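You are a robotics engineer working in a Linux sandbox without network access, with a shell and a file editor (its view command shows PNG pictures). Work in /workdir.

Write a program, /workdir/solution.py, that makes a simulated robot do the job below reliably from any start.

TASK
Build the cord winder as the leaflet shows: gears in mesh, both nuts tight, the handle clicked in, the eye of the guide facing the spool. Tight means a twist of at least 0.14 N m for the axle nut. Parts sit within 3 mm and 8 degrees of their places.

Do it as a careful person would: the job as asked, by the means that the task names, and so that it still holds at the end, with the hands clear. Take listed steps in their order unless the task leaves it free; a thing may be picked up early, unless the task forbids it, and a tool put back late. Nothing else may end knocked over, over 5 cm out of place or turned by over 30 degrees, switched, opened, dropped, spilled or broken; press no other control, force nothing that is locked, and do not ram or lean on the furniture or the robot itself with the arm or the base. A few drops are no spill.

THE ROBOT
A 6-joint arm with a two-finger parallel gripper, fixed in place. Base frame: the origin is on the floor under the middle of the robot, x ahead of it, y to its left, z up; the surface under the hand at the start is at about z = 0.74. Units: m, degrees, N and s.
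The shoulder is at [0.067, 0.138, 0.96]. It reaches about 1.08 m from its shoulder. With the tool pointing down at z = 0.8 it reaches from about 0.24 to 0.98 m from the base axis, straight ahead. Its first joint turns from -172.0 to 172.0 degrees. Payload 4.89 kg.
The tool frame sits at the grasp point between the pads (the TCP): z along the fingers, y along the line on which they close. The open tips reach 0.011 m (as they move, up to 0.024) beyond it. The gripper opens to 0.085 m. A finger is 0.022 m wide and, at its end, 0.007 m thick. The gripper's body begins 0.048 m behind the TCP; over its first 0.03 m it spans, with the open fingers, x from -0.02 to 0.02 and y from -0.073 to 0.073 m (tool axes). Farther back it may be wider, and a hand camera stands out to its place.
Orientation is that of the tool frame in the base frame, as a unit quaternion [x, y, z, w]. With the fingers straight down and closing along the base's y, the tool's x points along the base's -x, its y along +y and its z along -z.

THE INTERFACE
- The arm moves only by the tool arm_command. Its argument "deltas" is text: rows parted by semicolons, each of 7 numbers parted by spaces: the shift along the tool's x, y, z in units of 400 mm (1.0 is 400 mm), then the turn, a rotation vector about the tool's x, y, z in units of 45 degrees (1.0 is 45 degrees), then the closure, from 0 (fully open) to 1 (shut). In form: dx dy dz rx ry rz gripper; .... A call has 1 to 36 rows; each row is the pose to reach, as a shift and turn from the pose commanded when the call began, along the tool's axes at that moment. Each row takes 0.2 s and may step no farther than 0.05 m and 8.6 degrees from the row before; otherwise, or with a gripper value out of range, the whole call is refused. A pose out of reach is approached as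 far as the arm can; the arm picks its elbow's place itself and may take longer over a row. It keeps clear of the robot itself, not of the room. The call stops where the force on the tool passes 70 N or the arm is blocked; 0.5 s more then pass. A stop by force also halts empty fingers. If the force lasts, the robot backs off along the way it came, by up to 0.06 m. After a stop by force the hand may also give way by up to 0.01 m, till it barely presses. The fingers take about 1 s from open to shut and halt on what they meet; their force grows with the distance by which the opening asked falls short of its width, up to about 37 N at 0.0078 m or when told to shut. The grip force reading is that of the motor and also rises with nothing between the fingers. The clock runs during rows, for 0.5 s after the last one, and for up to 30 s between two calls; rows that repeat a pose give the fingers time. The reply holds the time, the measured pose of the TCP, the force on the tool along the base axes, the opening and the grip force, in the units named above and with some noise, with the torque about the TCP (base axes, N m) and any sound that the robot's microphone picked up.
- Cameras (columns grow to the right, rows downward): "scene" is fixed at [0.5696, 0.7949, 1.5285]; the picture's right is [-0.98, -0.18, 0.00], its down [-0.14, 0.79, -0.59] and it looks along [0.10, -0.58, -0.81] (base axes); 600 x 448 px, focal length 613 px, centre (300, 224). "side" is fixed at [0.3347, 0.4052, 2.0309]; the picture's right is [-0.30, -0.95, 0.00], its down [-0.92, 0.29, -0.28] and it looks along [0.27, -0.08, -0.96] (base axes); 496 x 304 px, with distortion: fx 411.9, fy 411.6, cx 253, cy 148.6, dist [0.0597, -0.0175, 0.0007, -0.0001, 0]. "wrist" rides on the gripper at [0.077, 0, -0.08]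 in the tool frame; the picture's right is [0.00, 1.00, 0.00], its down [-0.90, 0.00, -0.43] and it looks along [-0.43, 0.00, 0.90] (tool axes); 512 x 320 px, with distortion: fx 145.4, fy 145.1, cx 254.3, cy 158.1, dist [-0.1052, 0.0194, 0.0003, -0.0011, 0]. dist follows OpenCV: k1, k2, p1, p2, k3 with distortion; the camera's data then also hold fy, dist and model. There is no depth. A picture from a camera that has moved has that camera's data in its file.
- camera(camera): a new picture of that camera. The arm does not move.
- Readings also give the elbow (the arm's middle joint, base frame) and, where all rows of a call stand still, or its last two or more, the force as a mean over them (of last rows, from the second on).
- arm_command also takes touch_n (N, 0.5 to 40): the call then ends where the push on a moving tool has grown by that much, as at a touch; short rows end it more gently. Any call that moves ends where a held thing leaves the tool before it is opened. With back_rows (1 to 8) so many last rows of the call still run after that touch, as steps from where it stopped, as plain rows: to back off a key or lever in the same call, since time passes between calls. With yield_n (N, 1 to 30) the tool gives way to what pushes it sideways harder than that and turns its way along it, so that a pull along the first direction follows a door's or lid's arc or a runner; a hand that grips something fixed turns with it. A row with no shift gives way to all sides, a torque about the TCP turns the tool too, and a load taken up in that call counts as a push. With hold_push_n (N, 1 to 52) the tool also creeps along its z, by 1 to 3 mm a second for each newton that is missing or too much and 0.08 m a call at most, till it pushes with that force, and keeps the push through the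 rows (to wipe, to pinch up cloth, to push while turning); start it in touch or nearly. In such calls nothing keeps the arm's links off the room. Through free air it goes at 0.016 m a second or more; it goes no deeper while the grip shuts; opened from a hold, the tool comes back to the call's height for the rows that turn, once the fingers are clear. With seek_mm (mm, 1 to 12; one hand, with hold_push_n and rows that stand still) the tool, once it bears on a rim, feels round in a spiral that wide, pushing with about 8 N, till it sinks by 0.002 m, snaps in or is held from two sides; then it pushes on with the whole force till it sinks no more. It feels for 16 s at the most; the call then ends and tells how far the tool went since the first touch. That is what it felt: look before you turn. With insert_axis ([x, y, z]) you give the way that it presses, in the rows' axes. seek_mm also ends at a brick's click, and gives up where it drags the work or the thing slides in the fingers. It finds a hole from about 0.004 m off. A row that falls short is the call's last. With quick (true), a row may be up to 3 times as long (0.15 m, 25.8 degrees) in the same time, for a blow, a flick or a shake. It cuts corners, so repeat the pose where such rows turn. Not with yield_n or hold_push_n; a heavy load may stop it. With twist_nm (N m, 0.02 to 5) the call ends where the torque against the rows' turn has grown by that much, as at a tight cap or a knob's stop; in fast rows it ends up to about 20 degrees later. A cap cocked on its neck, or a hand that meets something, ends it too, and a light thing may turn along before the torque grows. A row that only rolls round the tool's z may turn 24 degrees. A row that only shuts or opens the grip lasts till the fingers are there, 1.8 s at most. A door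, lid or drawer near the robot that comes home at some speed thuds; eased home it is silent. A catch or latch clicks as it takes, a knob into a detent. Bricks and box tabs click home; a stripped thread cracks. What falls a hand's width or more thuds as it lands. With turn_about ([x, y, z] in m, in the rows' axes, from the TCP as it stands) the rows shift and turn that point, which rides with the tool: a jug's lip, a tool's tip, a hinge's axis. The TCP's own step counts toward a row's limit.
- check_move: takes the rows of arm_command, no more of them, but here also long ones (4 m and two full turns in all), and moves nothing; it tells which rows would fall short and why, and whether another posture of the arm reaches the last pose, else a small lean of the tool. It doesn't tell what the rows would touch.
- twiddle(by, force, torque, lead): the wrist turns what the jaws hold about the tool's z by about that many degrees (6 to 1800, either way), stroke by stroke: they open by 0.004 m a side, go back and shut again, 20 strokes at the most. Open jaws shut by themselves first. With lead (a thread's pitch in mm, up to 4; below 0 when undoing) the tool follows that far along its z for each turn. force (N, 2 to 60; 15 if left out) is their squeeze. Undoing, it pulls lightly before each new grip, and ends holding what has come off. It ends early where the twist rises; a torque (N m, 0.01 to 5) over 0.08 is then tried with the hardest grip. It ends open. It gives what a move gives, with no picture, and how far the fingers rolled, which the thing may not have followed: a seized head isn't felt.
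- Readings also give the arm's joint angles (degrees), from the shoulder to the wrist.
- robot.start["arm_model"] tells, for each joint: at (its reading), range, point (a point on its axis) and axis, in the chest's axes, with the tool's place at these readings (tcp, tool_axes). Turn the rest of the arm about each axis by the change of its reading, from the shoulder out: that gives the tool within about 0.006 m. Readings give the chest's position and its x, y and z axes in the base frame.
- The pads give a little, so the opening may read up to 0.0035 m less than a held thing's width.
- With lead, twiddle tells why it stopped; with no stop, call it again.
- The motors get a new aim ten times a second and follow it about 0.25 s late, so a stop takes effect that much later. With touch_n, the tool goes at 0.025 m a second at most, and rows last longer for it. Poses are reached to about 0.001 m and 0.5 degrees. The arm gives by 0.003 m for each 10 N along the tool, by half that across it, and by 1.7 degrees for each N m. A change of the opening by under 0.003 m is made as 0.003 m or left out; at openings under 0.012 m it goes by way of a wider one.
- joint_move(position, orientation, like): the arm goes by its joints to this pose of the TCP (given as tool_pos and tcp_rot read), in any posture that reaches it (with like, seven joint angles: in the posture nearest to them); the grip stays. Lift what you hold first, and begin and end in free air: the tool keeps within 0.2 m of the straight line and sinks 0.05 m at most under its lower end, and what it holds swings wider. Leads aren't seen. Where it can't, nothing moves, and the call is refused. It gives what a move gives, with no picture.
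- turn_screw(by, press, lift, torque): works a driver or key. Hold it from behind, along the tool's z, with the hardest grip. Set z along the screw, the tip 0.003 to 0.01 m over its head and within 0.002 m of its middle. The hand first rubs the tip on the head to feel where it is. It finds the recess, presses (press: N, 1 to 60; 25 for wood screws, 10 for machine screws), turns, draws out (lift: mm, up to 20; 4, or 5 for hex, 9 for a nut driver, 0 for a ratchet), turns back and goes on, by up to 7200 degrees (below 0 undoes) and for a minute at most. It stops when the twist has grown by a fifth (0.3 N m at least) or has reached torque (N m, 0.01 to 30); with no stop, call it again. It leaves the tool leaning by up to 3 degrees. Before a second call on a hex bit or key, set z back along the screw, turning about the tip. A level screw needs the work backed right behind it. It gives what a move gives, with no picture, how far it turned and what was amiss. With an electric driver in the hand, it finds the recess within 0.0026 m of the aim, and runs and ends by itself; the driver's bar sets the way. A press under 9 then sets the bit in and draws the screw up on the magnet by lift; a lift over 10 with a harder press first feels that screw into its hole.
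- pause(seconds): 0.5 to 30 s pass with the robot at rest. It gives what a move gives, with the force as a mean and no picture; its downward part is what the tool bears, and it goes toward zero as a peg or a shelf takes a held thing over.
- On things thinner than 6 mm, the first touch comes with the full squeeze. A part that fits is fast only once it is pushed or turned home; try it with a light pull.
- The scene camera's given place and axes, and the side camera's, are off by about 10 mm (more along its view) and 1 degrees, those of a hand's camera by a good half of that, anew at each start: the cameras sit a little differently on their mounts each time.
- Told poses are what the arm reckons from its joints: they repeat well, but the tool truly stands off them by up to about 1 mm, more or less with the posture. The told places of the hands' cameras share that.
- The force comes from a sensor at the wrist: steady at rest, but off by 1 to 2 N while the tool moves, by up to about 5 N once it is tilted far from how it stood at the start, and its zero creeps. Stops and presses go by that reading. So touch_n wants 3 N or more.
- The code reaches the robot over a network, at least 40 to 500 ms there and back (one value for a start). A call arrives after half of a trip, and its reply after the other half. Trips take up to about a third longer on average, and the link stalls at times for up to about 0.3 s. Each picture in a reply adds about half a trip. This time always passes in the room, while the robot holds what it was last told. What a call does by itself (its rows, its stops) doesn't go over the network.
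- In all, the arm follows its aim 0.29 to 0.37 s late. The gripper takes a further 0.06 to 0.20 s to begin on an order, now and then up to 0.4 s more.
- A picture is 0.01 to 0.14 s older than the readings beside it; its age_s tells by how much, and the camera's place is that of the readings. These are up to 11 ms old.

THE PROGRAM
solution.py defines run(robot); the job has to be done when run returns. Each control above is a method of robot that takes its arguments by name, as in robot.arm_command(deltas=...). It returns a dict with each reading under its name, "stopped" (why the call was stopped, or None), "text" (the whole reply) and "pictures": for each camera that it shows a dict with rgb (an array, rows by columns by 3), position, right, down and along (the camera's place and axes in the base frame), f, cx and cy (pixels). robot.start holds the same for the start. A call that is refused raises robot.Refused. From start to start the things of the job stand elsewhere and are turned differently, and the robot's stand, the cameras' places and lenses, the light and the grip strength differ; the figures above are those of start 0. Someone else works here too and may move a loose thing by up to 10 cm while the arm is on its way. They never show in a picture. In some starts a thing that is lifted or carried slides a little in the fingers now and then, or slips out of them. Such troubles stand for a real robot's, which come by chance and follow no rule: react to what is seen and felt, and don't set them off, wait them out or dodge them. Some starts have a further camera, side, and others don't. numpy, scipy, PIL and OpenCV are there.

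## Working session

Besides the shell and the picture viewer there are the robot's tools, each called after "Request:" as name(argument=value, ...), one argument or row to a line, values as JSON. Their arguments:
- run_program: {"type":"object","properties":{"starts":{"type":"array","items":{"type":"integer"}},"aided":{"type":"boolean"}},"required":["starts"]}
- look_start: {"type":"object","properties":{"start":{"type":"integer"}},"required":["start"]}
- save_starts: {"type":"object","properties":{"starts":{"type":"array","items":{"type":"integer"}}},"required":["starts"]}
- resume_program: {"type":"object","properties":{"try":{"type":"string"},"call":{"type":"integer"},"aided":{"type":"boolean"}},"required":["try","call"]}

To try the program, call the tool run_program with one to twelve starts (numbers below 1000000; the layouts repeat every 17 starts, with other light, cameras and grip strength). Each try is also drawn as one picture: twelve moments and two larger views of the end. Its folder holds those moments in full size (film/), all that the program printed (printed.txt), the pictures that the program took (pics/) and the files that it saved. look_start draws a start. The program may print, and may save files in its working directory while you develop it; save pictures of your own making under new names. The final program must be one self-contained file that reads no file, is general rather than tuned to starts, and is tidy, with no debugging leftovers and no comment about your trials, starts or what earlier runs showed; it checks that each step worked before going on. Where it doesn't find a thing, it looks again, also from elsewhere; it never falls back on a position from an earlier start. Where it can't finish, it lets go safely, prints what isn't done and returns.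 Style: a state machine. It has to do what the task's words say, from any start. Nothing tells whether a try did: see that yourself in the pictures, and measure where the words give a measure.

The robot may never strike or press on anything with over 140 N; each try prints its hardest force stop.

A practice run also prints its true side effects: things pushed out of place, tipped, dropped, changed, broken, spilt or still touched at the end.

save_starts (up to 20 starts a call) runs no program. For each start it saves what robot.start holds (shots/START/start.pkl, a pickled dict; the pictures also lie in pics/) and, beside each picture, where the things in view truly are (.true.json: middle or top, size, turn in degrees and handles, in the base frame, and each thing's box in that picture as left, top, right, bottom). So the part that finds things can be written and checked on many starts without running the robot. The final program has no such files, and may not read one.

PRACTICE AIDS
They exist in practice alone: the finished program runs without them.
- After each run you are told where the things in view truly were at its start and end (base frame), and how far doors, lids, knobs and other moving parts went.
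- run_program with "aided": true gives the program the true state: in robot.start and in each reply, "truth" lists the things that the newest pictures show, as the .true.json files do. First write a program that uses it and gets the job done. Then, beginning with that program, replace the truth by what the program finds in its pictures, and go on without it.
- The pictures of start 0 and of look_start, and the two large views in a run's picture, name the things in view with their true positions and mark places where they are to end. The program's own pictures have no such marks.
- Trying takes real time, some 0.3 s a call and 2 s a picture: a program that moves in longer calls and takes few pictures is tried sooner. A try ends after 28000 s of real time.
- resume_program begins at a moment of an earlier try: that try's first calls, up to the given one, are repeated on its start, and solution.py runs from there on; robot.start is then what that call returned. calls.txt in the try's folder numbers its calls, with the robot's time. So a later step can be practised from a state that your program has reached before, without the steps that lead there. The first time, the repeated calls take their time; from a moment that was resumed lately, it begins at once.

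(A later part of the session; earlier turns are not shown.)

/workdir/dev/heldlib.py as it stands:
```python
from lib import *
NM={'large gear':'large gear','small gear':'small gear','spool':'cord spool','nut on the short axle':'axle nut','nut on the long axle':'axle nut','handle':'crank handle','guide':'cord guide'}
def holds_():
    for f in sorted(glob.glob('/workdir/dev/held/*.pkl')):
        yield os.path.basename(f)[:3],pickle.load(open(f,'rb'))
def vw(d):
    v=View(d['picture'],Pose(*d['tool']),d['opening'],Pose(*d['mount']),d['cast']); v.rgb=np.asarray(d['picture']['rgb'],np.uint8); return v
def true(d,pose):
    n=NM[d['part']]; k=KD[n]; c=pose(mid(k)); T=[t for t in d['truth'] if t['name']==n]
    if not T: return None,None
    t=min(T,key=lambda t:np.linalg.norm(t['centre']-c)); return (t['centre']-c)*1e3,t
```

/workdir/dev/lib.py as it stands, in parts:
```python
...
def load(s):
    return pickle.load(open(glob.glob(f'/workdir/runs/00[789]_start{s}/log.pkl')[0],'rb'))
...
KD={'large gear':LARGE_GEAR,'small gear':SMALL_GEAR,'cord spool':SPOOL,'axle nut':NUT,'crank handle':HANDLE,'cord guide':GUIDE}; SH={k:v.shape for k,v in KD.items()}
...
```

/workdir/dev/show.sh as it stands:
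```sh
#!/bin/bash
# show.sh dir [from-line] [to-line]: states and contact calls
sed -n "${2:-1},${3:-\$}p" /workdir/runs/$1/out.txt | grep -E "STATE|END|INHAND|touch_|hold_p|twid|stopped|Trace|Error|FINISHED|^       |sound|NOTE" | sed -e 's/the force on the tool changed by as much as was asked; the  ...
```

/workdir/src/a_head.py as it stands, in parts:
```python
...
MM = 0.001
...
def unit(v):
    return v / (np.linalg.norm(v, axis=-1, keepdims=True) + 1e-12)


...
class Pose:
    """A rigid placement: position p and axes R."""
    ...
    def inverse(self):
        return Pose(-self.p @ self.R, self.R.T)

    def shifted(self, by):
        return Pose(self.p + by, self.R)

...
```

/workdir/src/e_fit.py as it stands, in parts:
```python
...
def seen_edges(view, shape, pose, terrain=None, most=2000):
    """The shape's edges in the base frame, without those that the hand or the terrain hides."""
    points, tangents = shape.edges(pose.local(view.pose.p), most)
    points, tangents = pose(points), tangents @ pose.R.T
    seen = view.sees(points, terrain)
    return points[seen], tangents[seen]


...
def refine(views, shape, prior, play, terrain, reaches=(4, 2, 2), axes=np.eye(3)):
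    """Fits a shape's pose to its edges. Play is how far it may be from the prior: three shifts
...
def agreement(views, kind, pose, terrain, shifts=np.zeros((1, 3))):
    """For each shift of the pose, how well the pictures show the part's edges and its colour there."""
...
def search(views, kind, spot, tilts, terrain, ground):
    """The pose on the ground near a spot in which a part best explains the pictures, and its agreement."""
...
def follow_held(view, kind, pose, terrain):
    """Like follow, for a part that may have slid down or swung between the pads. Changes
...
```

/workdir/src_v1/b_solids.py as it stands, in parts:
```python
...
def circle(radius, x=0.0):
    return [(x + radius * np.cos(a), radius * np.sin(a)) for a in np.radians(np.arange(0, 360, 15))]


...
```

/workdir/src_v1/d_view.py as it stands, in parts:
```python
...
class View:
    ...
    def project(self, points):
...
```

```bash
cd /workdir; W=300 dev/show.sh 012_start57 | sed -n '/STATE locate .nut on the short/,$p' | grep -v "touch_=8" | cut -c1-300 | head -90
```

```text
STATE locate [nut on the short axle] call 140 t227 pic 30
STATE pick [nut on the short axle] call 149 t243 pic 32
   #155 t254 arm_ deltas=12 touch_=5 p[222.5 123.3 9.4] tilt0 roll-4 F[0.3 0. 0.4] w38.5 g0 
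STATE inspect [nut on the short axle] call 157 t257 pic 33
   INHAND True change[-0. 0.1 -0. ] 0.0deg before: at[222.3 122.8 8.5] tilt0 err[-0.4 1.1 -0.3] ttilt0 after: at[222.3 123. 8.5] tilt0 err[-0.4 1.2 -0.3] ttilt0 => cpu0.2 at[222.3 123. 8.5] tilt0 err[-0.4 1.2 -0.3] ttilt0
STATE insert [nut on the short axle] call 159 t257 pic 34
   INHAND True change[-0.3 0.9 -1.4] 0.0deg before: at[-48.8 -0.5 69. ] tilt0 err[-0.4 1.7 0.2] ttilt0 after: at[-49. 0.3 67.6] tilt0 err[-0.7 2.5 -1.2] ttilt0
   #166 t270 arm_ deltas=7 touch_=5 p[-48.2 -0.9 64.4] tilt0 roll5 F[ 2.1 -0.8 -0.6] w25.2 g38 stopped in row 7: TOUCH => cpu0.3 at[-48.6 0.2 37.2] tilt0 err[-1.2 1.4 2.4] ttilt0
STATE verify [nut on the short axle] call 168 t273 pic 35
STATE gauge [nut on the short axle] call 175 t280 pic 37
   #179 t288 arm_ deltas=7 touch_=4 p[-48.4 0.1 71.7] tilt0 roll-30 F[ 0. -0.2 0.9] w12.3 g0 stopped in row 5: TOUCH => cpu0.1 at[-48. 0. 36.5] tilt0 err[-0.7 1.2 1.6] ttilt0
STATE tighten [nut on the short axle] call 180 t289 pic 37
   #184 t294 arm_ deltas=6 touch_=5 p[-48.2 -0.4 60.4] tilt0 roll-30 F[-0.2 -0.3 0.3] w36.4 g0 
   #185 t358 twid by=1000 lead=1.0 torque=0.25 p[-47.9 -0.3 57.8] tilt1 roll70 F[-0.4 -0.4 0.2] w38.5 g0 fingers rolled: 1000.0 / strokes: 7
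   #186 t421 twid by=1000 lead=1.0 torque=0.25 p[-48.1 -0.5 54.8] tilt1 roll150 F[ 0.1 -0.5 0.1] w38.5 g0 fingers rolled: 980.0 / strokes: 6
   #187 t456 twid by=1000 lead=1.0 torque=0.25 p[-48. -0.3 54.9] tilt1 roll0 F[-0.3 -0.3 0.2] w38.5 g0 fingers rolled: 202.0 / strokes: 4 / stopped: the twist at the wrist rose to the torque asked for => cpu0.4 at[-48. 0. 36.5] tilt0 err[-0.7 1.2 7.6] ttilt0
STATE gauge [nut on the short axle] call 189 t459 pic 37
   #192 t463 arm_ deltas=7 touch_=4 p[-47.8 -0.5 65.5] tilt0 roll-0 F[-0.2 -0.4 1.3] w13.3 g0 stopped in row 7: TOUCH => cpu0.1 at[-48. 0. 30.3] tilt0 err[-0.7 1.2 1.4] ttilt0
STATE advance [nut on the short axle] call 193 t464 pic 37 => cpu0.0 at[-48. 0. 30.3] tilt0 err[-0.7 1.2 1.4] ttilt0
STATE locate [nut on the long axle] call 193 t464 pic 37
STATE pick [nut on the long axle] call 200 t473 pic 39
   #206 t484 arm_ deltas=12 touch_=5 p[ 7.3 125. 9.8] tilt0 roll27 F[ 0. -0.3 0.9] w38.5 g0 
STATE inspect [nut on the long axle] call 208 t487 pic 40
   INHAND True change[ 0.2 0.9 -1.5] 0.0deg before: at[ 7.4 125. 8.4] tilt0 err[-0.3 1.2 -0.4] ttilt0 after: at[ 7.6 125.9 7. ] tilt0 err[-0. 2.1 -1.9] ttilt0 => cpu0.2 at[ 7.6 125.9 7. ] tilt0 err[-0. 2.1 -1.9] ttilt0
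STATE insert [nut on the long axle] call 210 t487 pic 41
   INHAND True change[-0.3 0.9 -1. ] 0.0deg before: at[ 28.8 -0.1 102.3] tilt0 err[-0.9 2.1 -1.6] ttilt0 after: at[ 28.5 0.7 101.3] tilt0 err[-1.2 3. -2.6] ttilt0
   #216 t496 arm_ deltas=7 touch_=5 p[ 28.8 -2.1 100.7] tilt0 roll-2 F[ 0. -0.4 0.7] w25.9 g38 stopped in row 7: TOUCH
   INHAND True change[-0. 0. 0.2] 0.0deg before: at[28.3 -0.3 72. ] tilt0 err[-1.4 3. -2.9] ttilt0 after: at[28.3 -0.3 72.2] tilt0 err[-1.4 3. -2.7] ttilt0
   #219 t501 arm_ deltas=3 hold_p=10 insert=[-0.0, 0.0, 1.0] seek_m=4 p[28.9 -0.4 94.7] tilt0 roll-2 F[ 0. -0.7 0.8] w25.9 g37 the tool went since the first touch: [0.0018, -0.0002, -0.0059] / stopped in row 3: it sank and bears again, or is held from two sides; the commanded pose is now the measure
   #221 t504 arm_ deltas=1 touch_=5 p[28.9 -0.4 94.7] tilt0 roll-2 F[-0.2 -0.7 0.7] w25.9 g38 stopped in row 1: TOUCH => cpu0.5 at[28.3 1.7 66.2] tilt0 err[-1.4 2.9 -2.7] ttilt0
STATE verify [nut on the long axle] call 223 t506 pic 43
STATE gauge [nut on the long axle] call 230 t513 pic 45
   #234 t522 arm_ deltas=6 touch_=4 p[ 29.1 -0.2 105.5] tilt0 roll-15 F[-0.3 -0.2 1. ] w13.3 g0 stopped in row 5: TOUCH => cpu0.1 at[28.6 0. 70.3] tilt0 err[-1.1 1.2 1.4] ttilt0
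STATE tighten [nut on the long axle] call 235 t523 pic 45
   #239 t529 arm_ deltas=6 touch_=5 p[28.7 0.2 94.7] tilt0 roll-15 F[-0.3 -0.5 0.1] w36.0 g0 
   #240 t593 twid by=1000 lead=1.0 torque=0.25 p[29. -0.1 92. ] tilt1 roll85 F[0.1 0.2 0. ] w38.5 g0 fingers rolled: 1000.0 / strokes: 7
   #241 t658 twid by=1000 lead=1.0 torque=0.25 p[29.3 -0.4 89.1] tilt1 roll155 F[ 0. 0. -0.1] w38.5 g0 fingers rolled: 970.0 / strokes: 6
   #242 t692 twid by=1000 lead=1.0 torque=0.25 p[29.1 -0.2 88. ] tilt1 roll-9 F[ 0. 0.1 -0.2] w38.8 g0 fingers rolled: 181.0 / strokes: 4 / stopped: the twist at the wrist rose to the torque asked for => cpu0.4 at[28.6 0. 70.3] tilt0 err[-0.1 1.2 7.4] ttilt0
STATE gauge [nut on the long axle] call 244 t695 pic 45
   #248 t700 arm_ deltas=6 touch_=4 p[28.9 -0.2 99.6] tilt0 roll-15 F[-0.7 -0.2 0.6] w12.9 g0 stopped in row 6: TOUCH => cpu0.1 at[28.6 0. 64.4] tilt0 err[-0.1 1.2 1.5] ttilt0
STATE advance [nut on the long axle] call 249 t701 pic 45 => cpu0.0 at[28.6 0. 64.4] tilt0 err[-0.1 1.2 1.5] ttilt0
STATE locate [handle] call 249 t701 pic 45 => cpu0.0 at[-26.7 51.9 6.5] tilt110 err[-0.4 4.7 5.2] ttilt90
STATE locate_crank [handle] call 249 t701 pic 45
STATE locate [handle] call 258 t714 pic 47
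STATE pick [handle] call 266 t726 pic 49
   #272 t741 arm_ deltas=12 touch_=5 p[-19.1 84.4 13.8] tilt35 roll20 F[ 0.4 -1.1 0.4] w29.0 g0 
STATE inspect [handle] call 274 t744 pic 50
   INHAND True change[ 0.7 3. -19. ] 13.0deg before: at[-28. 47.9 20.6] tilt90 err[-0.9 0.9 6.7] ttilt62 after: at[-27.2 50.9 1.7] tilt77 err[-0.3 3.3 -6.8] ttilt62 => cpu0.2 at[-27.2 50.9 1.7] tilt77 err[-0.3 3.3 -6.8] ttilt62
STATE set_down [handle] call 276 t744 pic 51
   #280 t758 arm_ deltas=16 touch_=4 p[178. 90.6 16.6] tilt48 roll7 F[ 0.8 -1.2 0.5] w16.8 g38 stopped in row 14: TOUCH => cpu0.6 at[167.9 49.1 -6.6] tilt90 err[-0.9 -0.9 0.5] ttilt90
STATE locate [handle] call 282 t761 pic 51
STATE pick [handle] call 289 t769 pic 53
   #295 t781 arm_ deltas=12 touch_=5 p[177.3 89.6 11.9] tilt40 roll8 F[ 0.5 -1.4 0.3] w28.7 g0 
STATE inspect [handle] call 297 t784 pic 54
   INHAND True change[ 0.1 -0.1 -3. ] 0.0deg before: at[168. 50.9 16.5] tilt90 err[ 0.1 0.9 -0.4] ttilt90 after: at[168.1 50.7 13.5] tilt90 err[ 0.1 0.7 -3.4] ttilt90 => cpu0.2 at[168.1 50.7 13.5] tilt90 err[ 0.1 0.7 -3.4] ttilt90
STATE insert [handle] call 299 t784 pic 55
   INHAND True change[4. 2.3 1. ] 9.7deg before: at[-80.5 -0.2 38.3] tilt0 err[ 1.8 2. -0.1] ttilt1 after: at[-76.5 2.1 39.3] tilt10 err[2.2 2.3 0.6] ttilt1
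   #306 t800 arm_ deltas=7 touch_=5 p[-98.7 -10.8 52.9] tilt40 roll99 F[0.3 1.9 1.4] w16.8 g38 stopped in row 6: TOUCH
   INHAND True change[-1.2 -0.7 0.1] 0.0deg before: at[-81.3 -0.9 10.2] tilt0 err[ 2.1 2.3 -0.2] ttilt10 after: at[-82.5 -1.6 10.2] tilt0 err[ 0.9 1.7 -0.1] ttilt10
   #309 t819 arm_ deltas=3 hold_p=10 insert=[0.65, -0.0, 0.76] seek_m=4 p[-101.6 -14.7 50.4] tilt41 roll96 F[-3. -1.9 9.5] w16.8 g38 the tool went since the first touch: [-0.004, 0.003, -0.0026]
   #311 t821 arm_ deltas=3 touch_=5 p[-102.5 -14.6 50.3] tilt41 roll96 F[0.2 0.6 2.3] w16.8 g38 stopped in row 3: TOUCH
   INHAND True change[-0.7 -0.5 2.7] 0.0deg before: at[-87.3 -4.6 7.7] tilt0 err[ 1.1 1.6 -1.6] ttilt14 after: at[-88. -5.1 10.4] tilt0 err[0.4 1.1 1.1] ttilt14
   #314 t837 arm_ deltas=3 hold_p=10 insert=[0.65, 0.0, 0.76] seek_m=4 p[-109. -18.6 40.9] tilt41 roll96 F[0.2 1.3 2.3] w16.8 g38 the tool went since the first touch: [-0.0038, 0.0061, -0.0093] / stopped in row 3: it sank and bears again, or is held from two sides; the commanded pose is now the meas
   #316 t839 arm_ deltas=1 touch_=5 p[-109. -18.6 40.9] tilt41 roll96 F[-0.4 1.7 1.7] w16.8 g38 stopped in row 1: TOUCH
   #317 t841 arm_ deltas=4 touch_=10 p[-97.3 -13.4 41.6] tilt41 roll95 F[0.1 3. 3.5] w16.8 g38 
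   #318 t842 arm_ deltas=1 touch_=10 p[-94.6 -9.3 40.9] tilt41 roll94 F[-0.1 2. 1.1] w16.8 g38  => cpu1.0 at[-79.4 0.5 1.1] tilt0 err[-4.2 -2.4 7.7] ttilt89
STATE verify [handle] call 320 t844 pic 58 => cpu0.5 at[-82.7 -0.5 2.3] tilt0 err[-7.3 -3.3 8.9] ttilt89
STATE gauge [handle] call 327 t853 pic 60
   #331 t861 arm_ deltas=6 touch_=4 p[-81.5 0. 67.7] tilt0 roll0 F[-0.2 0.4 1. ] w0.0 g30  => cpu0.1 at[-81.1 -0. -4.9] tilt0 err[-5.8 -2.8 1.7] ttilt89
STATE locate [handle] call 332 t862 pic 60 => cpu0.0 at[-81.1 -0. -4.9] tilt0 err[-5.8 -2.8 1.7] ttilt89
STATE locate_crank [handle] call 332 t862 pic 60
STATE locate [handle] call 341 t873 pic 62 => cpu1.2 at[-95.2 -10.9 19.4] tilt90 err[-0.5 1.3 1.5] ttilt89
STATE pick [handle] call 348 t881 pic 64
   #354 t894 arm_ deltas=12 touch_=5 p[-80.3 9.7 36. ] tilt0 roll-16 F[-0.7 0.7 0.8] w60.9 g0 
STATE inspect [handle] call 356 t898 pic 65
   INHAND True change[-0.2 0.1 -1.3] 0.0deg before: at[-95.4 -10.3 44.5] tilt90 err[-0.8 0.9 1.6] ttilt90 after: at[-95.6 -10.2 43.1] tilt90 err[-0.9 1. 0.3] ttilt90 => cpu0.2 at[-95.6 -10.2 43.1] tilt90 err[-0.9 1. 0.3] ttilt90
STATE set_down [handle] call 358 t898 pic 66
   #362 t909 arm_ deltas=16 touch_=4 p[-183.2 11.1 10.3] tilt0 roll-9 F[-0.8 0.1 1. ] w48.6 g37 stopped in row 13: TOUCH => cpu0.8 at[-198.2 -9.7 -6.6] tilt90 err[-0.6 1.5 1.5] ttilt90
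STATE locate [handle] call 364 t912 pic 66
STATE pick [handle] call 371 t919 pic 68
   #377 t931 arm_ deltas=12 touch_=5 p[-165.9 15.8 10. ] tilt45 roll60 F[-0.3 -0.6 -0.1] w29.0 g0 
STATE inspect [handle] call 379 t935 pic 69
   INHAND True change[ 0.2 0.1 -0.3] 0.0deg before: at[-199. -9.7 17.6] tilt90 err[-1.2 0.3 -0.2] ttilt90 after: at[-198.8 -9.6 17.2] tilt90 err[-1. 0.4 -0.6] ttilt90 => cpu0.2 at[-198.8 -9.6 17.2] tilt90 err[-1. 0.4 -0.6] ttilt90
STATE insert [handle] call 381 t935 pic 70
   INHAND True change[ 0.1 -0. 0.1] 0.0deg before: at[-80.8 7.2 37.9] tilt0 err[-0.4 1.4 -0.4] ttilt1 after: at[-80.7 7.2 38.1] tilt0 err[-0.4 1.4 -0.3] ttilt1
   #388 t947 arm_ deltas=7 touch_=5 p[-98.3 7. 51.3] tilt45 roll134 F[0.9 1.3 2.1] w16.8 g38 stopped in row 6: TOUCH
   INHAND True change[ 0.2 -0. -0. ] 0.0deg before: at[-80.2 7.1 9.9] tilt0 err[ 0.1 1.3 -0.5] ttilt1 after: at[-80. 7.1 9.8] tilt0 err[ 0.4 1.3 -0.5] ttilt1
   #391 t966 arm_ deltas=3 hold_p=10 insert=[0.71, -0.0, 0.71] seek_m=4 p[-98.9 7.2 51. ] tilt45 roll134 F[-1.3 2.7 11. ] w16.8 g38 the tool went since the first touch: [0.0005, 0.0006, -0.0001] => cpu0.6 at[-80. 7.1 9.8] tilt0 err[0.4 0.3 0.5] ttilt0
STATE insert [handle] call 392 t967 pic 72
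   INHAND True change[0.1 0. 0.1] 0.0deg before: at[-80.7 6.4 38.2] tilt0 err[ 0.5 0.7 -0.1] ttilt1 after: at[-80.7 6.4 38.3] tilt0 err[ 0.6 0.7 -0. ] ttilt1
```

```bash
cd /workdir; W=300 dev/show.sh 012_start57 | sed -n '/call 392/,$p' | grep -v "touch_=8" | cut -c1-250 | head -24; echo ......; W=300 dev/show.sh 012_start63 | sed -n '/STATE locate .handle/,$p' | grep -v "touch_=8" | cut -c1-250 | head -48
```

```text
STATE insert [handle] call 392 t967 pic 72
   INHAND True change[0.1 0. 0.1] 0.0deg before: at[-80.7 6.4 38.2] tilt0 err[ 0.5 0.7 -0.1] ttilt1 after: at[-80.7 6.4 38.3] tilt0 err[ 0.6 0.7 -0. ] ttilt1
   #399 t975 arm_ deltas=7 touch_=5 p[-99.5 6.7 50.6] tilt45 roll134 F[1.2 1.5 2.1] w16.8 g38 stopped in row 6: TOUCH
   INHAND True change[-0.1 -0. 0.4] 0.0deg before: at[-81. 6.7 9.3] tilt0 err[ 0.3 1. -1. ] ttilt1 after: at[-81. 6.7 9.7] tilt0 err[ 0.2 1. -0.6] ttilt1
   #402 t994 arm_ deltas=3 hold_p=10 insert=[0.71, 0.0, 0.71] seek_m=4 p[-100.5 8. 50.6] tilt45 roll134 F[-0.7 3.3 8.8] w16.8 g38 the tool went since the first touch: [0.0011, 0.0008, -0.0001] => cpu0.6 at[-81. 6.7 9.7] tilt0 err[ 0.2 -1. -0.6] ttilt
STATE set_down [handle] call 403 t994 pic 74
   #407 t1006 arm_ deltas=15 touch_=4 p[-275.3 -37.8 25.9] tilt45 roll36 F[-1.9 2.9 0.8] w16.8 g38 stopped in row 12: TOUCH => cpu0.2 at[-275. -20. -16.] tilt0 err[ 0.3 1.2 -0.4] ttilt0
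STATE locate [handle] call 409 t1008 pic 74 => cpu0.0 at[-275. -20. -16.] tilt0 err[ 0.3 1.2 -0.4] ttilt0
STATE locate_crank [handle] call 409 t1008 pic 74
STATE locate [handle] call 419 t1022 pic 76 => cpu0.3 at[-276. -20.2 -15. ] tilt0 err[-0.7 1. 0.6] ttilt0
STATE pick [handle] call 426 t1031 pic 78
   #432 t1041 arm_ deltas=12 touch_=5 p[-276.1 -19.9 29.9] tilt0 roll6 F[-0.5 0.4 0.5] w29.0 g0 
STATE inspect [handle] call 434 t1045 pic 79
   INHAND True change[-0.1 0.1 0.1] 0.0deg before: at[-275.9 -20.6 9.5] tilt0 err[-0.6 1.7 0.1] ttilt0 after: at[-276. -20.5 9.6] tilt0 err[-0.7 1.8 0.2] ttilt0 => cpu0.1 at[-276. -20.5 9.6] tilt0 err[-0.7 1.8 0.2] ttilt0
STATE insert [handle] call 436 t1045 pic 80
   INHAND True change[-0.9 -0. -1. ] 0.0deg before: at[-81.6 -0.4 38.5] tilt0 err[-1.3 0.7 1.1] ttilt0 after: at[-82.5 -0.4 37.4] tilt0 err[-2.3 0.7 0.1] ttilt0
   #443 t1058 arm_ deltas=7 touch_=5 p[-81.1 -0.7 47.5] tilt0 roll-68 F[-0.1 1. 1. ] w16.8 g38 stopped in row 7: TOUCH => cpu0.2 at[-81.8 -0.5 1.5] tilt0 err[-1.6 1.6 -0.8] ttilt0
STATE verify [handle] call 445 t1060 pic 81 => cpu0.4 at[-81.1 -0.6 3.1] tilt0 err[-0.8 1.6 0.7] ttilt0
STATE gauge [handle] call 452 t1067 pic 83
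   #456 t1074 arm_ deltas=6 touch_=4 p[-80.8 -0.3 75.5] tilt0 roll-0 F[-0.7 0.6 1.6] w0.0 g28 stopped in row 6: TOUCH => cpu0.0 at[-81.1 -0. 2.9] tilt0 err[-0.8 2.2 0.5] ttilt0
STATE press [handle] call 456 t1074 pic 83
   #457 t1077 arm_ deltas=10 hold_p=25 insert=[-0.0, 0.0, 1.0] p[-81.2 0.1 74.2] tilt0 roll-0 F[-6.4 -2. 24.2] w0.0 g28 heard: snap => cpu0.0 at[-81.1 -0. 2.9] tilt0 err[-0.8 2.2 1.5] ttilt0
STATE gauge [handle] call 459 t1079 pic 83
   #463 t1084 arm_ deltas=6 touch_=4 p[-80.9 -0.3 74.3] tilt0 roll0 F[-0.1 0.7 1.4] w0.0 g27 stopped in row 6: TOUCH => cpu0.1 at[-81.1 -0. 1.7] tilt0 err[-0.8 1.2 0.3] ttilt0
......
STATE locate [handle] call 271 t804 pic 51 => cpu0.0 at[-89.8 114.6 -8.1] tilt90 err[ 0.4 -0.9 0.1] ttilt91
STATE locate_crank [handle] call 271 t804 pic 51
STATE locate [handle] call 280 t820 pic 53
STATE pick [handle] call 288 t831 pic 55
   #295 t847 arm_ deltas=12 touch_=5 p[-59.4 136.3 11.6] tilt35 roll52 F[ 0.8 -2. -0.1] w29.6 g0 
STATE inspect [handle] call 297 t851 pic 56
   INHAND True change[ 1.3 0.7 -7.8] 13.9deg before: at[-91.2 115.8 16.9] tilt90 err[-0.7 -0.1 0.1] ttilt90 after: at[-89.9 116.5 9.2] tilt76 err[-0.1 0.3 -1.8] ttilt90 => cpu0.2 at[-89.9 116.5 9.2] tilt76 err[-0.1 0.3 -1.8] ttilt90
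STATE insert [handle] call 299 t851 pic 57
   INHAND True change[-0.1 -0.1 -0.2] 0.0deg before: at[-81.1 -0.1 38.2] tilt0 err[0.8 0.7 0.9] ttilt14 after: at[-81.2 -0.2 38. ] tilt0 err[0.7 0.6 0.7] ttilt14
   NOTE base seen=True now[ 0.1 -3.5 0. ] -1.94 [([0.697, 0.2, 0.794], -90.0)]
   #306 t866 arm_ deltas=7 touch_=5 p[-97.5 -5.6 52.1] tilt41 roll106 F[ 0.6 0.4 -0.1] w16.8 g38 stopped in row 6: TOUCH
   INHAND True change[-0.1 -0. -0.1] 0.0deg before: at[-80.5 -0.3 10.3] tilt0 err[1.5 0.7 1. ] ttilt14 after: at[-80.6 -0.3 10.2] tilt0 err[1.4 0.7 0.8] ttilt14
   #309 t881 arm_ deltas=3 hold_p=10 insert=[0.66, -0.0, 0.75] seek_m=4 p[-101.7 -10.7 44.6] tilt41 roll106 F[ 0.1 0.7 -0.1] w16.8 g38 the tool went since the first touch: [-0.0049, 0.0041, -0.0072] / stopped in row 3: it sank and bears again, or is 
   #311 t883 arm_ deltas=2 touch_=5 p[-101.6 -10.7 41.9] tilt41 roll107 F[0. 0.3 0.6] w16.8 g38 stopped in row 2: TOUCH
   #312 t885 arm_ deltas=2 touch_=10 p[-98.4 -5.3 42.5] tilt41 roll106 F[-0.7 1. 0.4] w16.8 g37  => cpu0.6 at[-81.4 -0. 0.6] tilt0 err[6.5 1.2 6.3] ttilt90
STATE verify [handle] call 314 t888 pic 59
   NOTE base seen=True now[-0.1 -0.2 0. ] 0.12 [([0.697, 0.2, 0.794], -90.0)] => cpu0.5 at[-83. -0.3 3.2] tilt0 err[4.7 1.2 8.9] ttilt90
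STATE gauge [handle] call 321 t895 pic 61
   #325 t904 arm_ deltas=6 touch_=4 p[-81.3 0.3 67.4] tilt0 roll0 F[ 0.3 -0.9 -0.6] w0.0 g29  => cpu0.1 at[-81.1 -0. -5.2] tilt0 err[6.6 1.5 0.5] ttilt90
STATE locate [handle] call 326 t904 pic 61 => cpu0.0 at[-81.1 -0. -5.2] tilt0 err[6.6 1.5 0.5] ttilt90
STATE locate_crank [handle] call 326 t904 pic 61
STATE locate [handle] call 334 t915 pic 63 => cpu1.1 at[-111.2 -8.5 18.4] tilt90 err[-0.2 0.6 -0.4] ttilt90
STATE pick [handle] call 341 t924 pic 65
   #347 t940 arm_ deltas=12 touch_=5 p[-85. -0.2 36.1] tilt0 roll85 F[ 0.2 -0.5 -0.4] w29.6 g0 
STATE inspect [handle] call 349 t943 pic 66
   INHAND True change[-0. 0. 0.] 0.0deg before: at[-111.3 -8.7 43.9] tilt90 err[-0.3 -0.7 -0. ] ttilt90 after: at[-111.3 -8.7 43.9] tilt90 err[-0.3 -0.7 -0. ] ttilt90 => cpu0.2 at[-111.3 -8.7 43.9] tilt90 err[-0.3 -0.7 -0. ] ttilt90
STATE set_down [handle] call 351 t943 pic 67
   #355 t959 arm_ deltas=15 touch_=4 p[-177.3 8.4 9.6] tilt0 roll47 F[ 0.2 -0.5 -0.1] w16.3 g38 stopped in row 13: TOUCH => cpu3.5 at[-189.6 -16.3 -6.6] tilt90 err[ 0.3 -0.1 1.6] ttilt90
STATE locate [handle] call 357 t962 pic 67
STATE pick [handle] call 364 t970 pic 69
   #370 t983 arm_ deltas=12 touch_=5 p[-171.4 20.7 10.8] tilt45 roll29 F[ 1.2 -1.3 0. ] w29.2 g0 
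STATE inspect [handle] call 372 t987 pic 70
   INHAND True change[ 0.2 -0.1 -1.6] 0.0deg before: at[-190. -16.2 16.9] tilt90 err[-0.1 -0.1 0.1] ttilt90 after: at[-189.8 -16.3 15.3] tilt90 err[ 0.1 -0.2 -1.5] ttilt90 => cpu0.2 at[-189.8 -16.3 15.3] tilt90 err[ 0.1 -0.2 -1.5] ttilt90
STATE insert [handle] call 374 t987 pic 71
   INHAND True change[4.5 1.4 0.1] 9.2deg before: at[-81.4 1. 38. ] tilt0 err[ 0.3 -0.4 -0.3] ttilt0 after: at[-76.9 2.4 38.2] tilt9 err[ 1. -0.1 -0.4] ttilt0
   #381 t1001 arm_ deltas=7 touch_=5 p[-98.3 -3.5 53.5] tilt36 roll102 F[0.2 0.3 0.2] w16.8 g38 stopped in row 6: TOUCH
   INHAND True change[-1.9 -0.4 0.6] 3.3deg before: at[-80.8 1.1 9.2] tilt0 err[ 1.9 0.6 -0.1] ttilt10 after: at[-82.7 0.6 9.8] tilt3 err[1.4 0.5 0.4] ttilt10
   #384 t1020 arm_ deltas=3 hold_p=10 insert=[0.58, 0.0, 0.81] seek_m=4 p[-98.2 -0.1 50.3] tilt36 roll104 F[0.5 3.3 7.7] w16.8 g38 the tool went since the first touch: [0.0038, -0.0003, -0.0033]
   #386 t1022 arm_ deltas=3 touch_=5 p[-98. -0.2 50.3] tilt36 roll104 F[0.9 0.8 1.5] w16.8 g38 stopped in row 3: TOUCH
   INHAND True change[-0.6 -0.1 2.6] 0.0deg before: at[-81.9 3.3 6.3] tilt3 err[ 2.2 0.1 -2. ] ttilt25 after: at[-82.5 3.3 8.9] tilt3 err[1.5 0. 0.5] ttilt25
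   #389 t1033 arm_ deltas=3 hold_p=10 insert=[0.59, -0.0, 0.81] seek_m=4 p[-101.7 -3.3 41.9] tilt36 roll104 F[0.5 0.6 0.2] w16.8 g38 the tool went since the first touch: [-0.0024, 0.004, -0.0082] / stopped in row 3: it sank and bears again, or is hel
   #391 t1035 arm_ deltas=1 touch_=5 p[-101.7 -3.3 41.9] tilt36 roll104 F[ 0.2 0.5 -0.1] w16.8 g38 stopped in row 1: TOUCH => cpu0.9 at[-86.3 0.5 0.9] tilt3 err[-0.5 -3.6 6.6] ttilt90
STATE verify [handle] call 393 t1038 pic 74 => cpu0.4 at[-81.5 4.7 2.9] tilt0 err[3.2 0.2 8.5] ttilt90
STATE locate [handle] call 400 t1045 pic 76 => cpu0.0 at[-81.5 4.7 2.9] tilt0 err[3.2 0.2 8.5] ttilt90
STATE locate_crank [handle] call 400 t1045 pic 76
STATE locate [handle] call 408 t1058 pic 78 => cpu1.1 at[-106.3 -8. 15.7] tilt83 err[-0.5 -0.5 -0. ] ttilt90
STATE pick [handle] call 415 t1067 pic 80
   #421 t1084 arm_ deltas=12 touch_=5 p[-79.1 14. 41. ] tilt31 roll-113 F[-0.1 0.2 3.3] w29.6 g1 
```

```bash
cd /workdir; export OMP_NUM_THREADS=1 OPENBLAS_NUM_THREADS=1; cat > dev/t_held.py <<'E'
from heldlib import *
np.set_printoptions(precision=1)
T=[]
want=[('012_start56',41),('012_start59',48),('012_start57',55),('012_start63',56),('012_start63',71),('012_start52',None),('012_start62',None)]
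for k,h in holds_():
    for d in h:
        if (d['run'],d['i']) in want:
            v=vw(d); kind=KD[NM[d['part']]]; pose=v.tool@Pose(*d['grasp'][0]).inverse()
            fit,s=follow_held(v,kind,pose,None)
            print(k,d['run'],d['i'],s,agreement([v],kind,pose,None))
            P=pose(kind.shape.points); u=v.project(P); c=(u.min(0)+u.max(0))/2; hh=np.ptp(u,axis=0).max()/2+16; N=300; sc=N/2/hh
            A=np.array([[sc,0,N/2-sc*c[0]],[0,sc,N/2-sc*c[1]]]); col=[]
            for p in (None,pose,fit):
                im=cv2.warpAffine(v.rgb[:,:,::-1],A,(N,N),flags=cv2.INTER_CUBIC)
                if p:
                    for q in v.project(seen_edges(v,kind.shape,p)[0])*sc+A[:,2]: cv2.circle(im,tuple(np.round(q*16).astype(int)),6,(255,0,255),-1,cv2.LINE_AA,4)
                col.append(im)
            T.append(np.vstack(col))
cv2.imwrite('dev/o.png',np.hstack(T))
E
python dev/t_held.py
```

```text
085 012_start56 41 0.7154154050145324 [0.7]
093 012_start57 55 0.5319714471642008 [0.5]
102 012_start59 48 0.7330440374983298 [0.7]
129 012_start63 56 0.5374316370515286 [0.5]
131 012_start63 71 0.44442402203633496 [0.4]
```

View /workdir/dev/o.png

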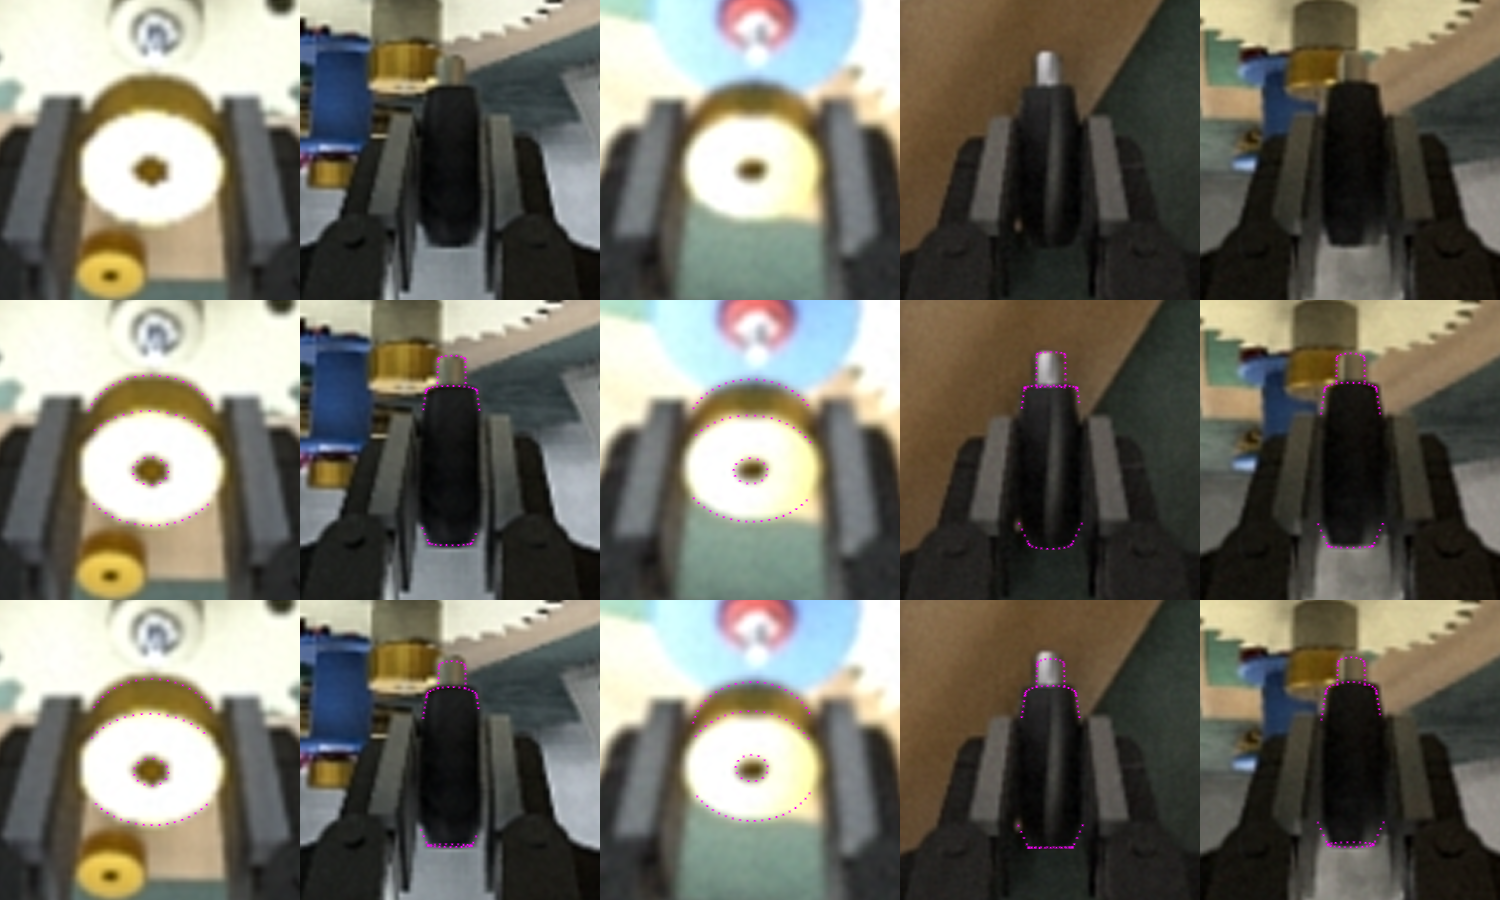

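```bash
cd /workdir; export OMP_NUM_THREADS=1 OPENBLAS_NUM_THREADS=1; cat > dev/t_held2.py <<'E'
from heldlib import *
np.set_printoptions(precision=2)
def curve(view,kind,pose):
    closing=view.tool.R[:,1]; level=unit(np.cross(closing,Z)); axes=np.column_stack([level,closing,np.cross(level,closing)])
    out=[]
    for slide in range(0,21,4):
        guess=pose.shifted(-slide*MM*axes[:,2])
        fit,q=refine([view],kind.shape,guess,(0.4,0.6,2.5 if slide else 0.4,0.5,0.7,1.5),None,axes=axes)
        out.append((agreement([view],kind,fit,None)[0],q,(fit.p-pose.p)@axes*1e3))
    return out
res=[]
for k,h in holds_():
    if h[0]['run']=='010_start0' and int(k)>3: continue
    g=Pose(*h[0]['grasp'][0])
    for d in h[:2]:
        if d is not h[0] and h[0]['state']!='inspect': continue
        v=vw(d); kind=KD[NM[d['part']]]; pose=v.tool@g.inverse(); e,t=true(d,pose)
        closing=v.tool.R[:,1]; up=unit(Z-closing*(closing@Z))
        a=curve(v,kind,pose); b=curve(v,kind,pose.shifted(0.004*up))
        res.append((k,d['run'],d['state'],kind.name,180-v.tool.tilt,e,a,b))
pickle.dump(res,open('dev/held_res.pkl','wb'))
E
python dev/t_held2.py; cat > dev/t_held3.py <<'E'
import pickle,numpy as np
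np.set_printoptions(precision=2,suppress=True,linewidth=200)
res=pickle.load(open('dev/held_res.pkl','rb'))
for kind in sorted({r[3] for r in res}):
  for tilted in (0,1):
    R=[r for r in res if r[3]==kind and (r[4]>20)==tilted and r[5] is not None and np.linalg.norm(r[5])<2.9]
    if not R: continue
    def gain(c):
        s=[x for x in c[1:] if x[2][2]<-2.0]; b=max(s,key=lambda x:x[0]); return b[0]-c[0][0]
    A=np.array([gain(r[6]) for r in R]); B=np.array([gain(r[7]) for r in R]); S=np.array([r[6][0][0] for r in R])
    print(f"{kind:11s} tilted{tilted} n{len(R):3d} score {np.percentile(S,[0,10,50])} false gain {np.percentile(A,[50,90,100])} true gain {np.percentile(B,[0,10,50])} shift0 {np.percentile([np.linalg.norm(r[6][0][2]) for r in R],[50,100])} {np.percentile([np.linalg.norm(r[7][0][2]) for r in R],[50,100])}")
for r in res:
    if r[5] is not None and np.linalg.norm(r[5])>=2.9: print(r[:4],r[5],[f"{x[0]:.2f}/{x[2][2]:.1f}" for x in r[6]])
E
python dev/t_held3.py
```

```text
guide       tilted0 n 18 score [0.28 0.29 0.36] false gain [0.01 0.04 0.08] true gain [0.02 0.04 0.09] shift0 [0.25 0.51] [0.26 0.49]
guide       tilted1 n  2 score [0.42 0.42 0.44] false gain [-0.1  -0.04 -0.03] true gain [0.12 0.12 0.13] shift0 [0.17 0.18] [0.23 0.24]
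handle      tilted0 n  6 score [0.32 0.33 0.39] false gain [-0.29 -0.25 -0.24] true gain [0.22 0.23 0.27] shift0 [0.32 0.58] [0.14 0.24]
handle      tilted1 n 23 score [0.15 0.24 0.43] false gain [-0.19  0.05  0.27] true gain [-0.13  0.02  0.25] shift0 [0.33 0.82] [0.23 0.59]
large gear  tilted0 n 31 score [0.42 0.56 0.69] false gain [-0.45 -0.38 -0.33] true gain [0.09 0.16 0.31] shift0 [0.25 0.56] [0.67 1.37]
nut         tilted0 n 51 score [0.37 0.56 0.7 ] false gain [-0.39 -0.28  0.08] true gain [0.14 0.22 0.37] shift0 [0.3  0.69] [0.19 0.68]
nut         tilted1 n  8 score [0.47 0.54 0.61] false gain [-0.37 -0.3  -0.29] true gain [0.48 0.48 0.49] shift0 [0.32 0.77] [0.09 0.21]
small gear  tilted0 n 28 score [0.52 0.55 0.65] false gain [-0.37 -0.13 -0.02] true gain [0.08 0.09 0.15] shift0 [0.25 0.91] [0.99 1.26]
spool       tilted0 n 29 score [0.67 0.72 0.77] false gain [-0.61 -0.52 -0.5 ] true gain [0.09 0.11 0.18] shift0 [0.33 0.7 ] [0.49 0.84]
('002', '010_start0', 'insert', 'small gear') [-0.34 -0.08 -3.96] ['0.58/-0.5', '0.58/-2.3', '0.59/-2.7', '0.24/-12.5', '0.24/-14.0', '0.10/-19.5']
('003', '010_start0', 'insert', 'small gear') [ 0.15 -0.25 -3.93] ['0.56/-0.5', '0.60/-2.2', '0.60/-3.3', '0.25/-12.6', '0.24/-13.8', '0.14/-18.6']
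('015', '010_start2', 'insert', 'small gear') [ 0.39 -0.56 -3.8 ] ['0.68/-0.4', '0.72/-2.7', '0.72/-3.0', '0.25/-12.3', '0.21/-17.4', '0.17/-19.2']
('059', '011_start60', 'insert', 'small gear') [  7.25  -8.12 -19.9 ] ['0.06/0.0', '0.04/-3.5', '0.10/-11.9', '0.16/-14.3', '0.16/-14.8', '0.13/-18.0']
('092', '012_start57', 'inspect', 'handle') [-0.92 -0.85 -6.68] ['0.15/-0.0', '0.20/-3.9', '0.28/-6.5', '0.34/-11.8', '0.34/-15.8', '0.35/-19.7']
('099', '012_start59', 'insert', 'small gear') [-1.71  0.53 -4.86] ['0.25/0.1', '0.53/-4.1', '0.60/-7.3', '0.59/-7.7', '0.32/-17.3', '0.31/-17.8']
('143', '012_start66', 'inspect', 'guide') [-1.56 -0.5  -2.44] ['0.45/-0.1', '0.52/-3.3', '0.31/-7.3', '0.22/-12.3', '0.19/-14.7', '0.21/-19.7']
```

```bash
cd /workdir; python - <<'E'
import json,glob,os
seen={}
for d in sorted(glob.glob('shots/*'),key=lambda d:int(os.path.basename(d))):
    s=int(os.path.basename(d))
    T={}
    for f in glob.glob(d+'/pics/*.true.json')+glob.glob(d+'/*.true.json'):
        j=json.load(open(f)); j=j if isinstance(j,list) else j.get('things',j)
        for t in j:
            if t['name'] in ('large gear','small gear','cord spool','axle nut','crank handle','cord guide'): T[(t['name'],tuple(t['centre']))]=t.get('tilt',0)
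    print(s,s%17,[(k[0],v) for k,v in sorted(T.items()) if v>3])
E
```

```text
0 0 [('crank handle', 90)]
1 1 [('axle nut', 32), ('axle nut', 25), ('crank handle', 90)]
2 2 [('crank handle', 90)]
3 3 [('crank handle', 90)]
4 4 [('axle nut', 37), ('crank handle', 90)]
5 5 [('crank handle', 90)]
6 6 [('crank handle', 90)]
7 7 [('crank handle', 90)]
8 8 [('crank handle', 90)]
9 9 [('crank handle', 90), ('small gear', 16)]
10 10 [('axle nut', 24), ('crank handle', 90)]
11 11 [('crank handle', 90)]
12 12 [('axle nut', 34), ('crank handle', 90)]
13 13 [('crank handle', 90)]
14 14 [('axle nut', 43), ('small gear', 19)]
15 15 [('axle nut', 44), ('crank handle', 90)]
16 16 [('axle nut', 32), ('crank handle', 90)]
```

```bash
cd /workdir; cat > dev/sum.py <<'E'
import sys,re,glob,os
AB=dict(calibrate='C',survey='S',locate='l',locate_crank='c',pick='p',inspect='',set_down='D',insert='i',verify='v',gauge='g',tighten='t',press='P',advance='.',recover='R',back_off='B',turn_over='T')
for pat in sys.argv[1:]:
    for f in sorted(glob.glob(f'/workdir/runs/{pat}*/out.txt')):
        s='';last=None;fin=''
        for l in open(f):
            m=re.match(r'STATE (\w+) \[(.*?)\]',l)
            if m:
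                if m[2]!=last: s+=' '+{'large gear':'LG','small gear':'SG','spool':'SP','nut on the short axle':'N1','nut on the long axle':'N2','handle':'H','guide':'G'}[m[2]]+':'; last=m[2]
                s+=AB.get(m[1],'?')
            elif 'seek_m' in l: s+='~'
            elif 'NOTE base' in l: s+='*'
            elif 'INHAND False' in l: s+='!'
            elif 'INHAND' in l:
                c=re.search(r'change\[(.*?)\]',l)
                if max(abs(float(x)) for x in c[1].split())>1.9: s+='^'
            elif l.startswith('FINISHED'): fin=l[9:].strip()
            elif l.startswith('Traceback'): fin='CRASH'
        print(os.path.basename(os.path.dirname(f)),s[:260],'|',fin[:90])
E
python dev/sum.py 011 012
```

```text
Traceback (most recent call last):
  File "/workdir/dev/sum.py", line 9, in <module>
    if m[2]!=last: s+=' '+{'large gear':'LG','small gear':'SG','spool':'SP','nut on the short axle':'N1','nut on the long axle':'N2','handle':'H','guide':'G'}[m[2]]+':'; last=m[2]
                          ~~~~~~~~~~~~~~~~~~~~~~~~~~~~~~~~~~~~~~~~~~~~~~~~~~~~~~~~~~~~~~~~~~~~~~~~~~~~~~~~~~~~~~~~~~~~~~~~~~~~~~~~~~~~~~~~~~~~~~~~~~~~~~~~~~~~^^^^^^
KeyError: 'None'
```

```bash
cd /workdir; sed -i "s/'guide':'G'}/'guide':'G','None':'-'}/" dev/sum.py; python dev/sum.py 011 012
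```

```text
011_start3  LG:Clpiv SG:.lpiv SP:.lpiv N1:.lpivtv N2:.lpi~vtv H:.lpi~vPv G:.lpiv -:. | [] t 709.8 cpu 36 MB 186
011_start52  LG:Clpiv SG:.lSlpiv SP:.lpiv N1:.lpivtv N2:.lpivtvtvplplpiRvpRvSSSlSlSllpRSlplSSlplplp | ['nut on the long axle', 'handle', 'guide'] t 1078.9 cpu 126 MB 193
011_start55  LG:Clpiv SG:.lpiv SP:.lpiv N1:.lpivtv N2:.lpRSlpivtv H:.llpDlpivPv G:.lpiv -:. | [] t 786.6 cpu 52 MB 192
011_start56  LG:Clpiv SG:.lpiv SP:.lpi~v N1:.lpivtvtv N2:.lpivtv H:.lpDlpDlpDlpDlpDlpDlpDlpDlpDlpDlpDlpD | ['handle', 'guide'] t 922.0 cpu 100 MB 192
011_start58  LG:Clpiv SG:.lpiv SP:.lpi~v N1:.lpivtv N2:.lpivtvtv H:.lpDlpi^~vPv G:.lpiv -:. | [] t 736.2 cpu 41 MB 190
011_start60  LG:Clpiv SG:.lpi!DRvSSSSSSSSSSSS | ['small gear', 'spool', 'nut on the short axle', 'nut on the long axle', 'handle', 'guide'
011_start61  LG:Cl | ['large gear', 'small gear', 'spool', 'nut on the short axle', 'nut on the long axle', 'ha
011_start65  LG:Clpiv SG:.lpiv SP:.lpi~v N1:.lplSlpivtv N2:.lpi~vtv H:.lpivPv G:.lpi^v -:. | [] t 818.6 cpu 40 MB 191
012_start52  LG:Clpivg. SG:lpi^vg. SP:lpivg. N1:lplp^i^vgtg. N2:lpi~vgtg. H:lclpi^vgPg. G:lpi~vg. | [] t 915.3 cpu 51 MB 191
012_start55  LG:Clpivg. SG:lpivg. SP:lpivg. N1:lpivgtg. N2:lpivgtg. H:lclpDlp^i~vgPg. G:lp^i^~vg. | [] t 917.0 cpu 57 MB 194
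012_start56  LG:Clpivg. SG:lSlpivg. SP:lpivg. N1:lpi^vlSlpivgtvgtvgtvgtvgtvgtvgtvgtvgtvgtvgt | ['nut on the short axle', 'nut on the long axle', 'handle', 'guide'] t 1343.1 cpu 57 MB 19
012_start57  LG:Clpivg. SG:lp^ivg. SP:lpivg. N1:lpivgtg. N2:lpi~vgtg. H:lclp^Dlp^i^~^~vglclpDlpi~i~DlclpivgPg. G:lp^i^~i~vg. | [] t 1171.7 cpu 61 MB 186
012_start59  LG:Clpivg. SG:lpi^vg. SP:lSlpivg. N1:lpivgtg. N2:lpi^vlSSSSlplSSSSSSSS | ['nut on the long axle', 'handle', 'guide'] t 1034.5 cpu 162 MB 193
012_start60  LG:Clpivg. SG:lpivg. SP:lpivg. N1:lpivgtg. N2:lpiRlSlpiRllpi~vgtvgtvgtvgtvgtvgtvgtvgtvgtvgtvgtvgt | ['nut on the long axle', 'handle', 'guide'] t 1801.1 cpu 61 MB 192
012_start61  LG:Clpivg. SG:lpivg. SP:lSlpiRllpivg. N1:lpiRlSlpi~vgtvgtvgtvgtvgtvgtvgtvgtvgtvgtvgtvgt | ['nut on the short axle', 'nut on the long axle', 'handle', 'guide'] t 1607.2 cpu 65 MB 19
012_start62  LG:Clpivg. SG:lpivg. SP:lpivg. N1:lSlpivgtg. N2:lpivlSlpivgtg. H:lclpivgPg. G:lSlpivg. | [] t 1036.9 cpu 68 MB 193
012_start63  LG:Clpivg. SG:lSlpivg. SP:lpivg. N1:lpivgtg. N2:lpivgtg. H:lclp^i*~v*glclpDlpi^~^~vlclp^i~vgPg. G:lpivg. | [] t 1212.2 cpu 83 MB 191
012_start66  LG:ClpRlpivg. SG:lpivg. SP:lpivg. N1:lSlpivgtg. N2:lpi^vgtg. H:lclp^iDlpi^vgPg. G:lp^i^vllllpDlp^Dlp^i*~v*g. | [] t 1128.6 cpu 77 MB 191
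```

```bash
cd /workdir; cat runs/01[012]*/out.txt | grep twid | sed -e 's/.*fingers rolled: [-0-9.]* . strokes: [0-9]*//' | sort | uniq -c; for k in "large gear" "small gear" "spool" "nut on the short" "nut on the long" handle guide; do echo -n "$k: "; for r in runs/012*; do W=400 dev/show.sh $(basename $r) | awk -v k="$k" '/^STATE/{on=($2=="gauge" && index($0,"["k))} on && /=> cpu/ {match($0,/at\[[^]]*\]/); n=split(substr($0,RSTART+3,RLENGTH-4),a," "); if(c++<3) printf "%s ", a[n]}'; echo -n "| "; done; echo; done; cat runs/012_start57/printed.txt | tail -5; ls runs/012_start57
```

```text
     95 
     30  / stopped: the twist at the wrist rose to the torque asked for
large gear: 0.1 | 0.4 | -0.1 | 1. | 0.1 | 0.4 | -0.1 | 0.5 | 0. | 0.2 | 
small gear: 0. | 0.3 | -0.2 | 1. | -0.1 | 0.4 | -0.1 | 0.2 | 0.1 | 0.1 | 
spool: 10.4 | 10.9 | 10.2 | 11.3 | 10.1 | 10.7 | 10.3 | 10.6 | 10.6 | 10.6 | 
nut on the short: 35.4 29.5 | 35.9 29.8 | 29. 29.2 29.2 | 36.5 30.3 | 35.3 29.3 | 35.7 30. | 29.2 29.2 29.3 | 35.7 29.5 | 35.7 29.6 | 35.5 29.4 | 
nut on the long: 69.5 63.2 | 69.9 63.7 | | 70.3 64.4 | | 63.8 63.9 63.6 | | 69.6 63.7 | 69.5 63.6 | 69.5 63.5 | 
handle: 2.2 0.9 | 2.4 1.1 | | -4.9 2.9 1.7 | | | | 2.4 1.3 | -5.2 2. 0.8 | 2.3 1. | 
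guide: -0.9 | -0.5 | | 0.1 | | | | -0.7 | -0.8 | -0.8 | 
The nut on the short axle is in place.
The nut on the long axle is in place.
The handle is in place.
The guide is in place.
The cord winder is built.
calls.txt
film
film.png
out.txt
pics
pics.pkl
printed.txt
solution.py
```

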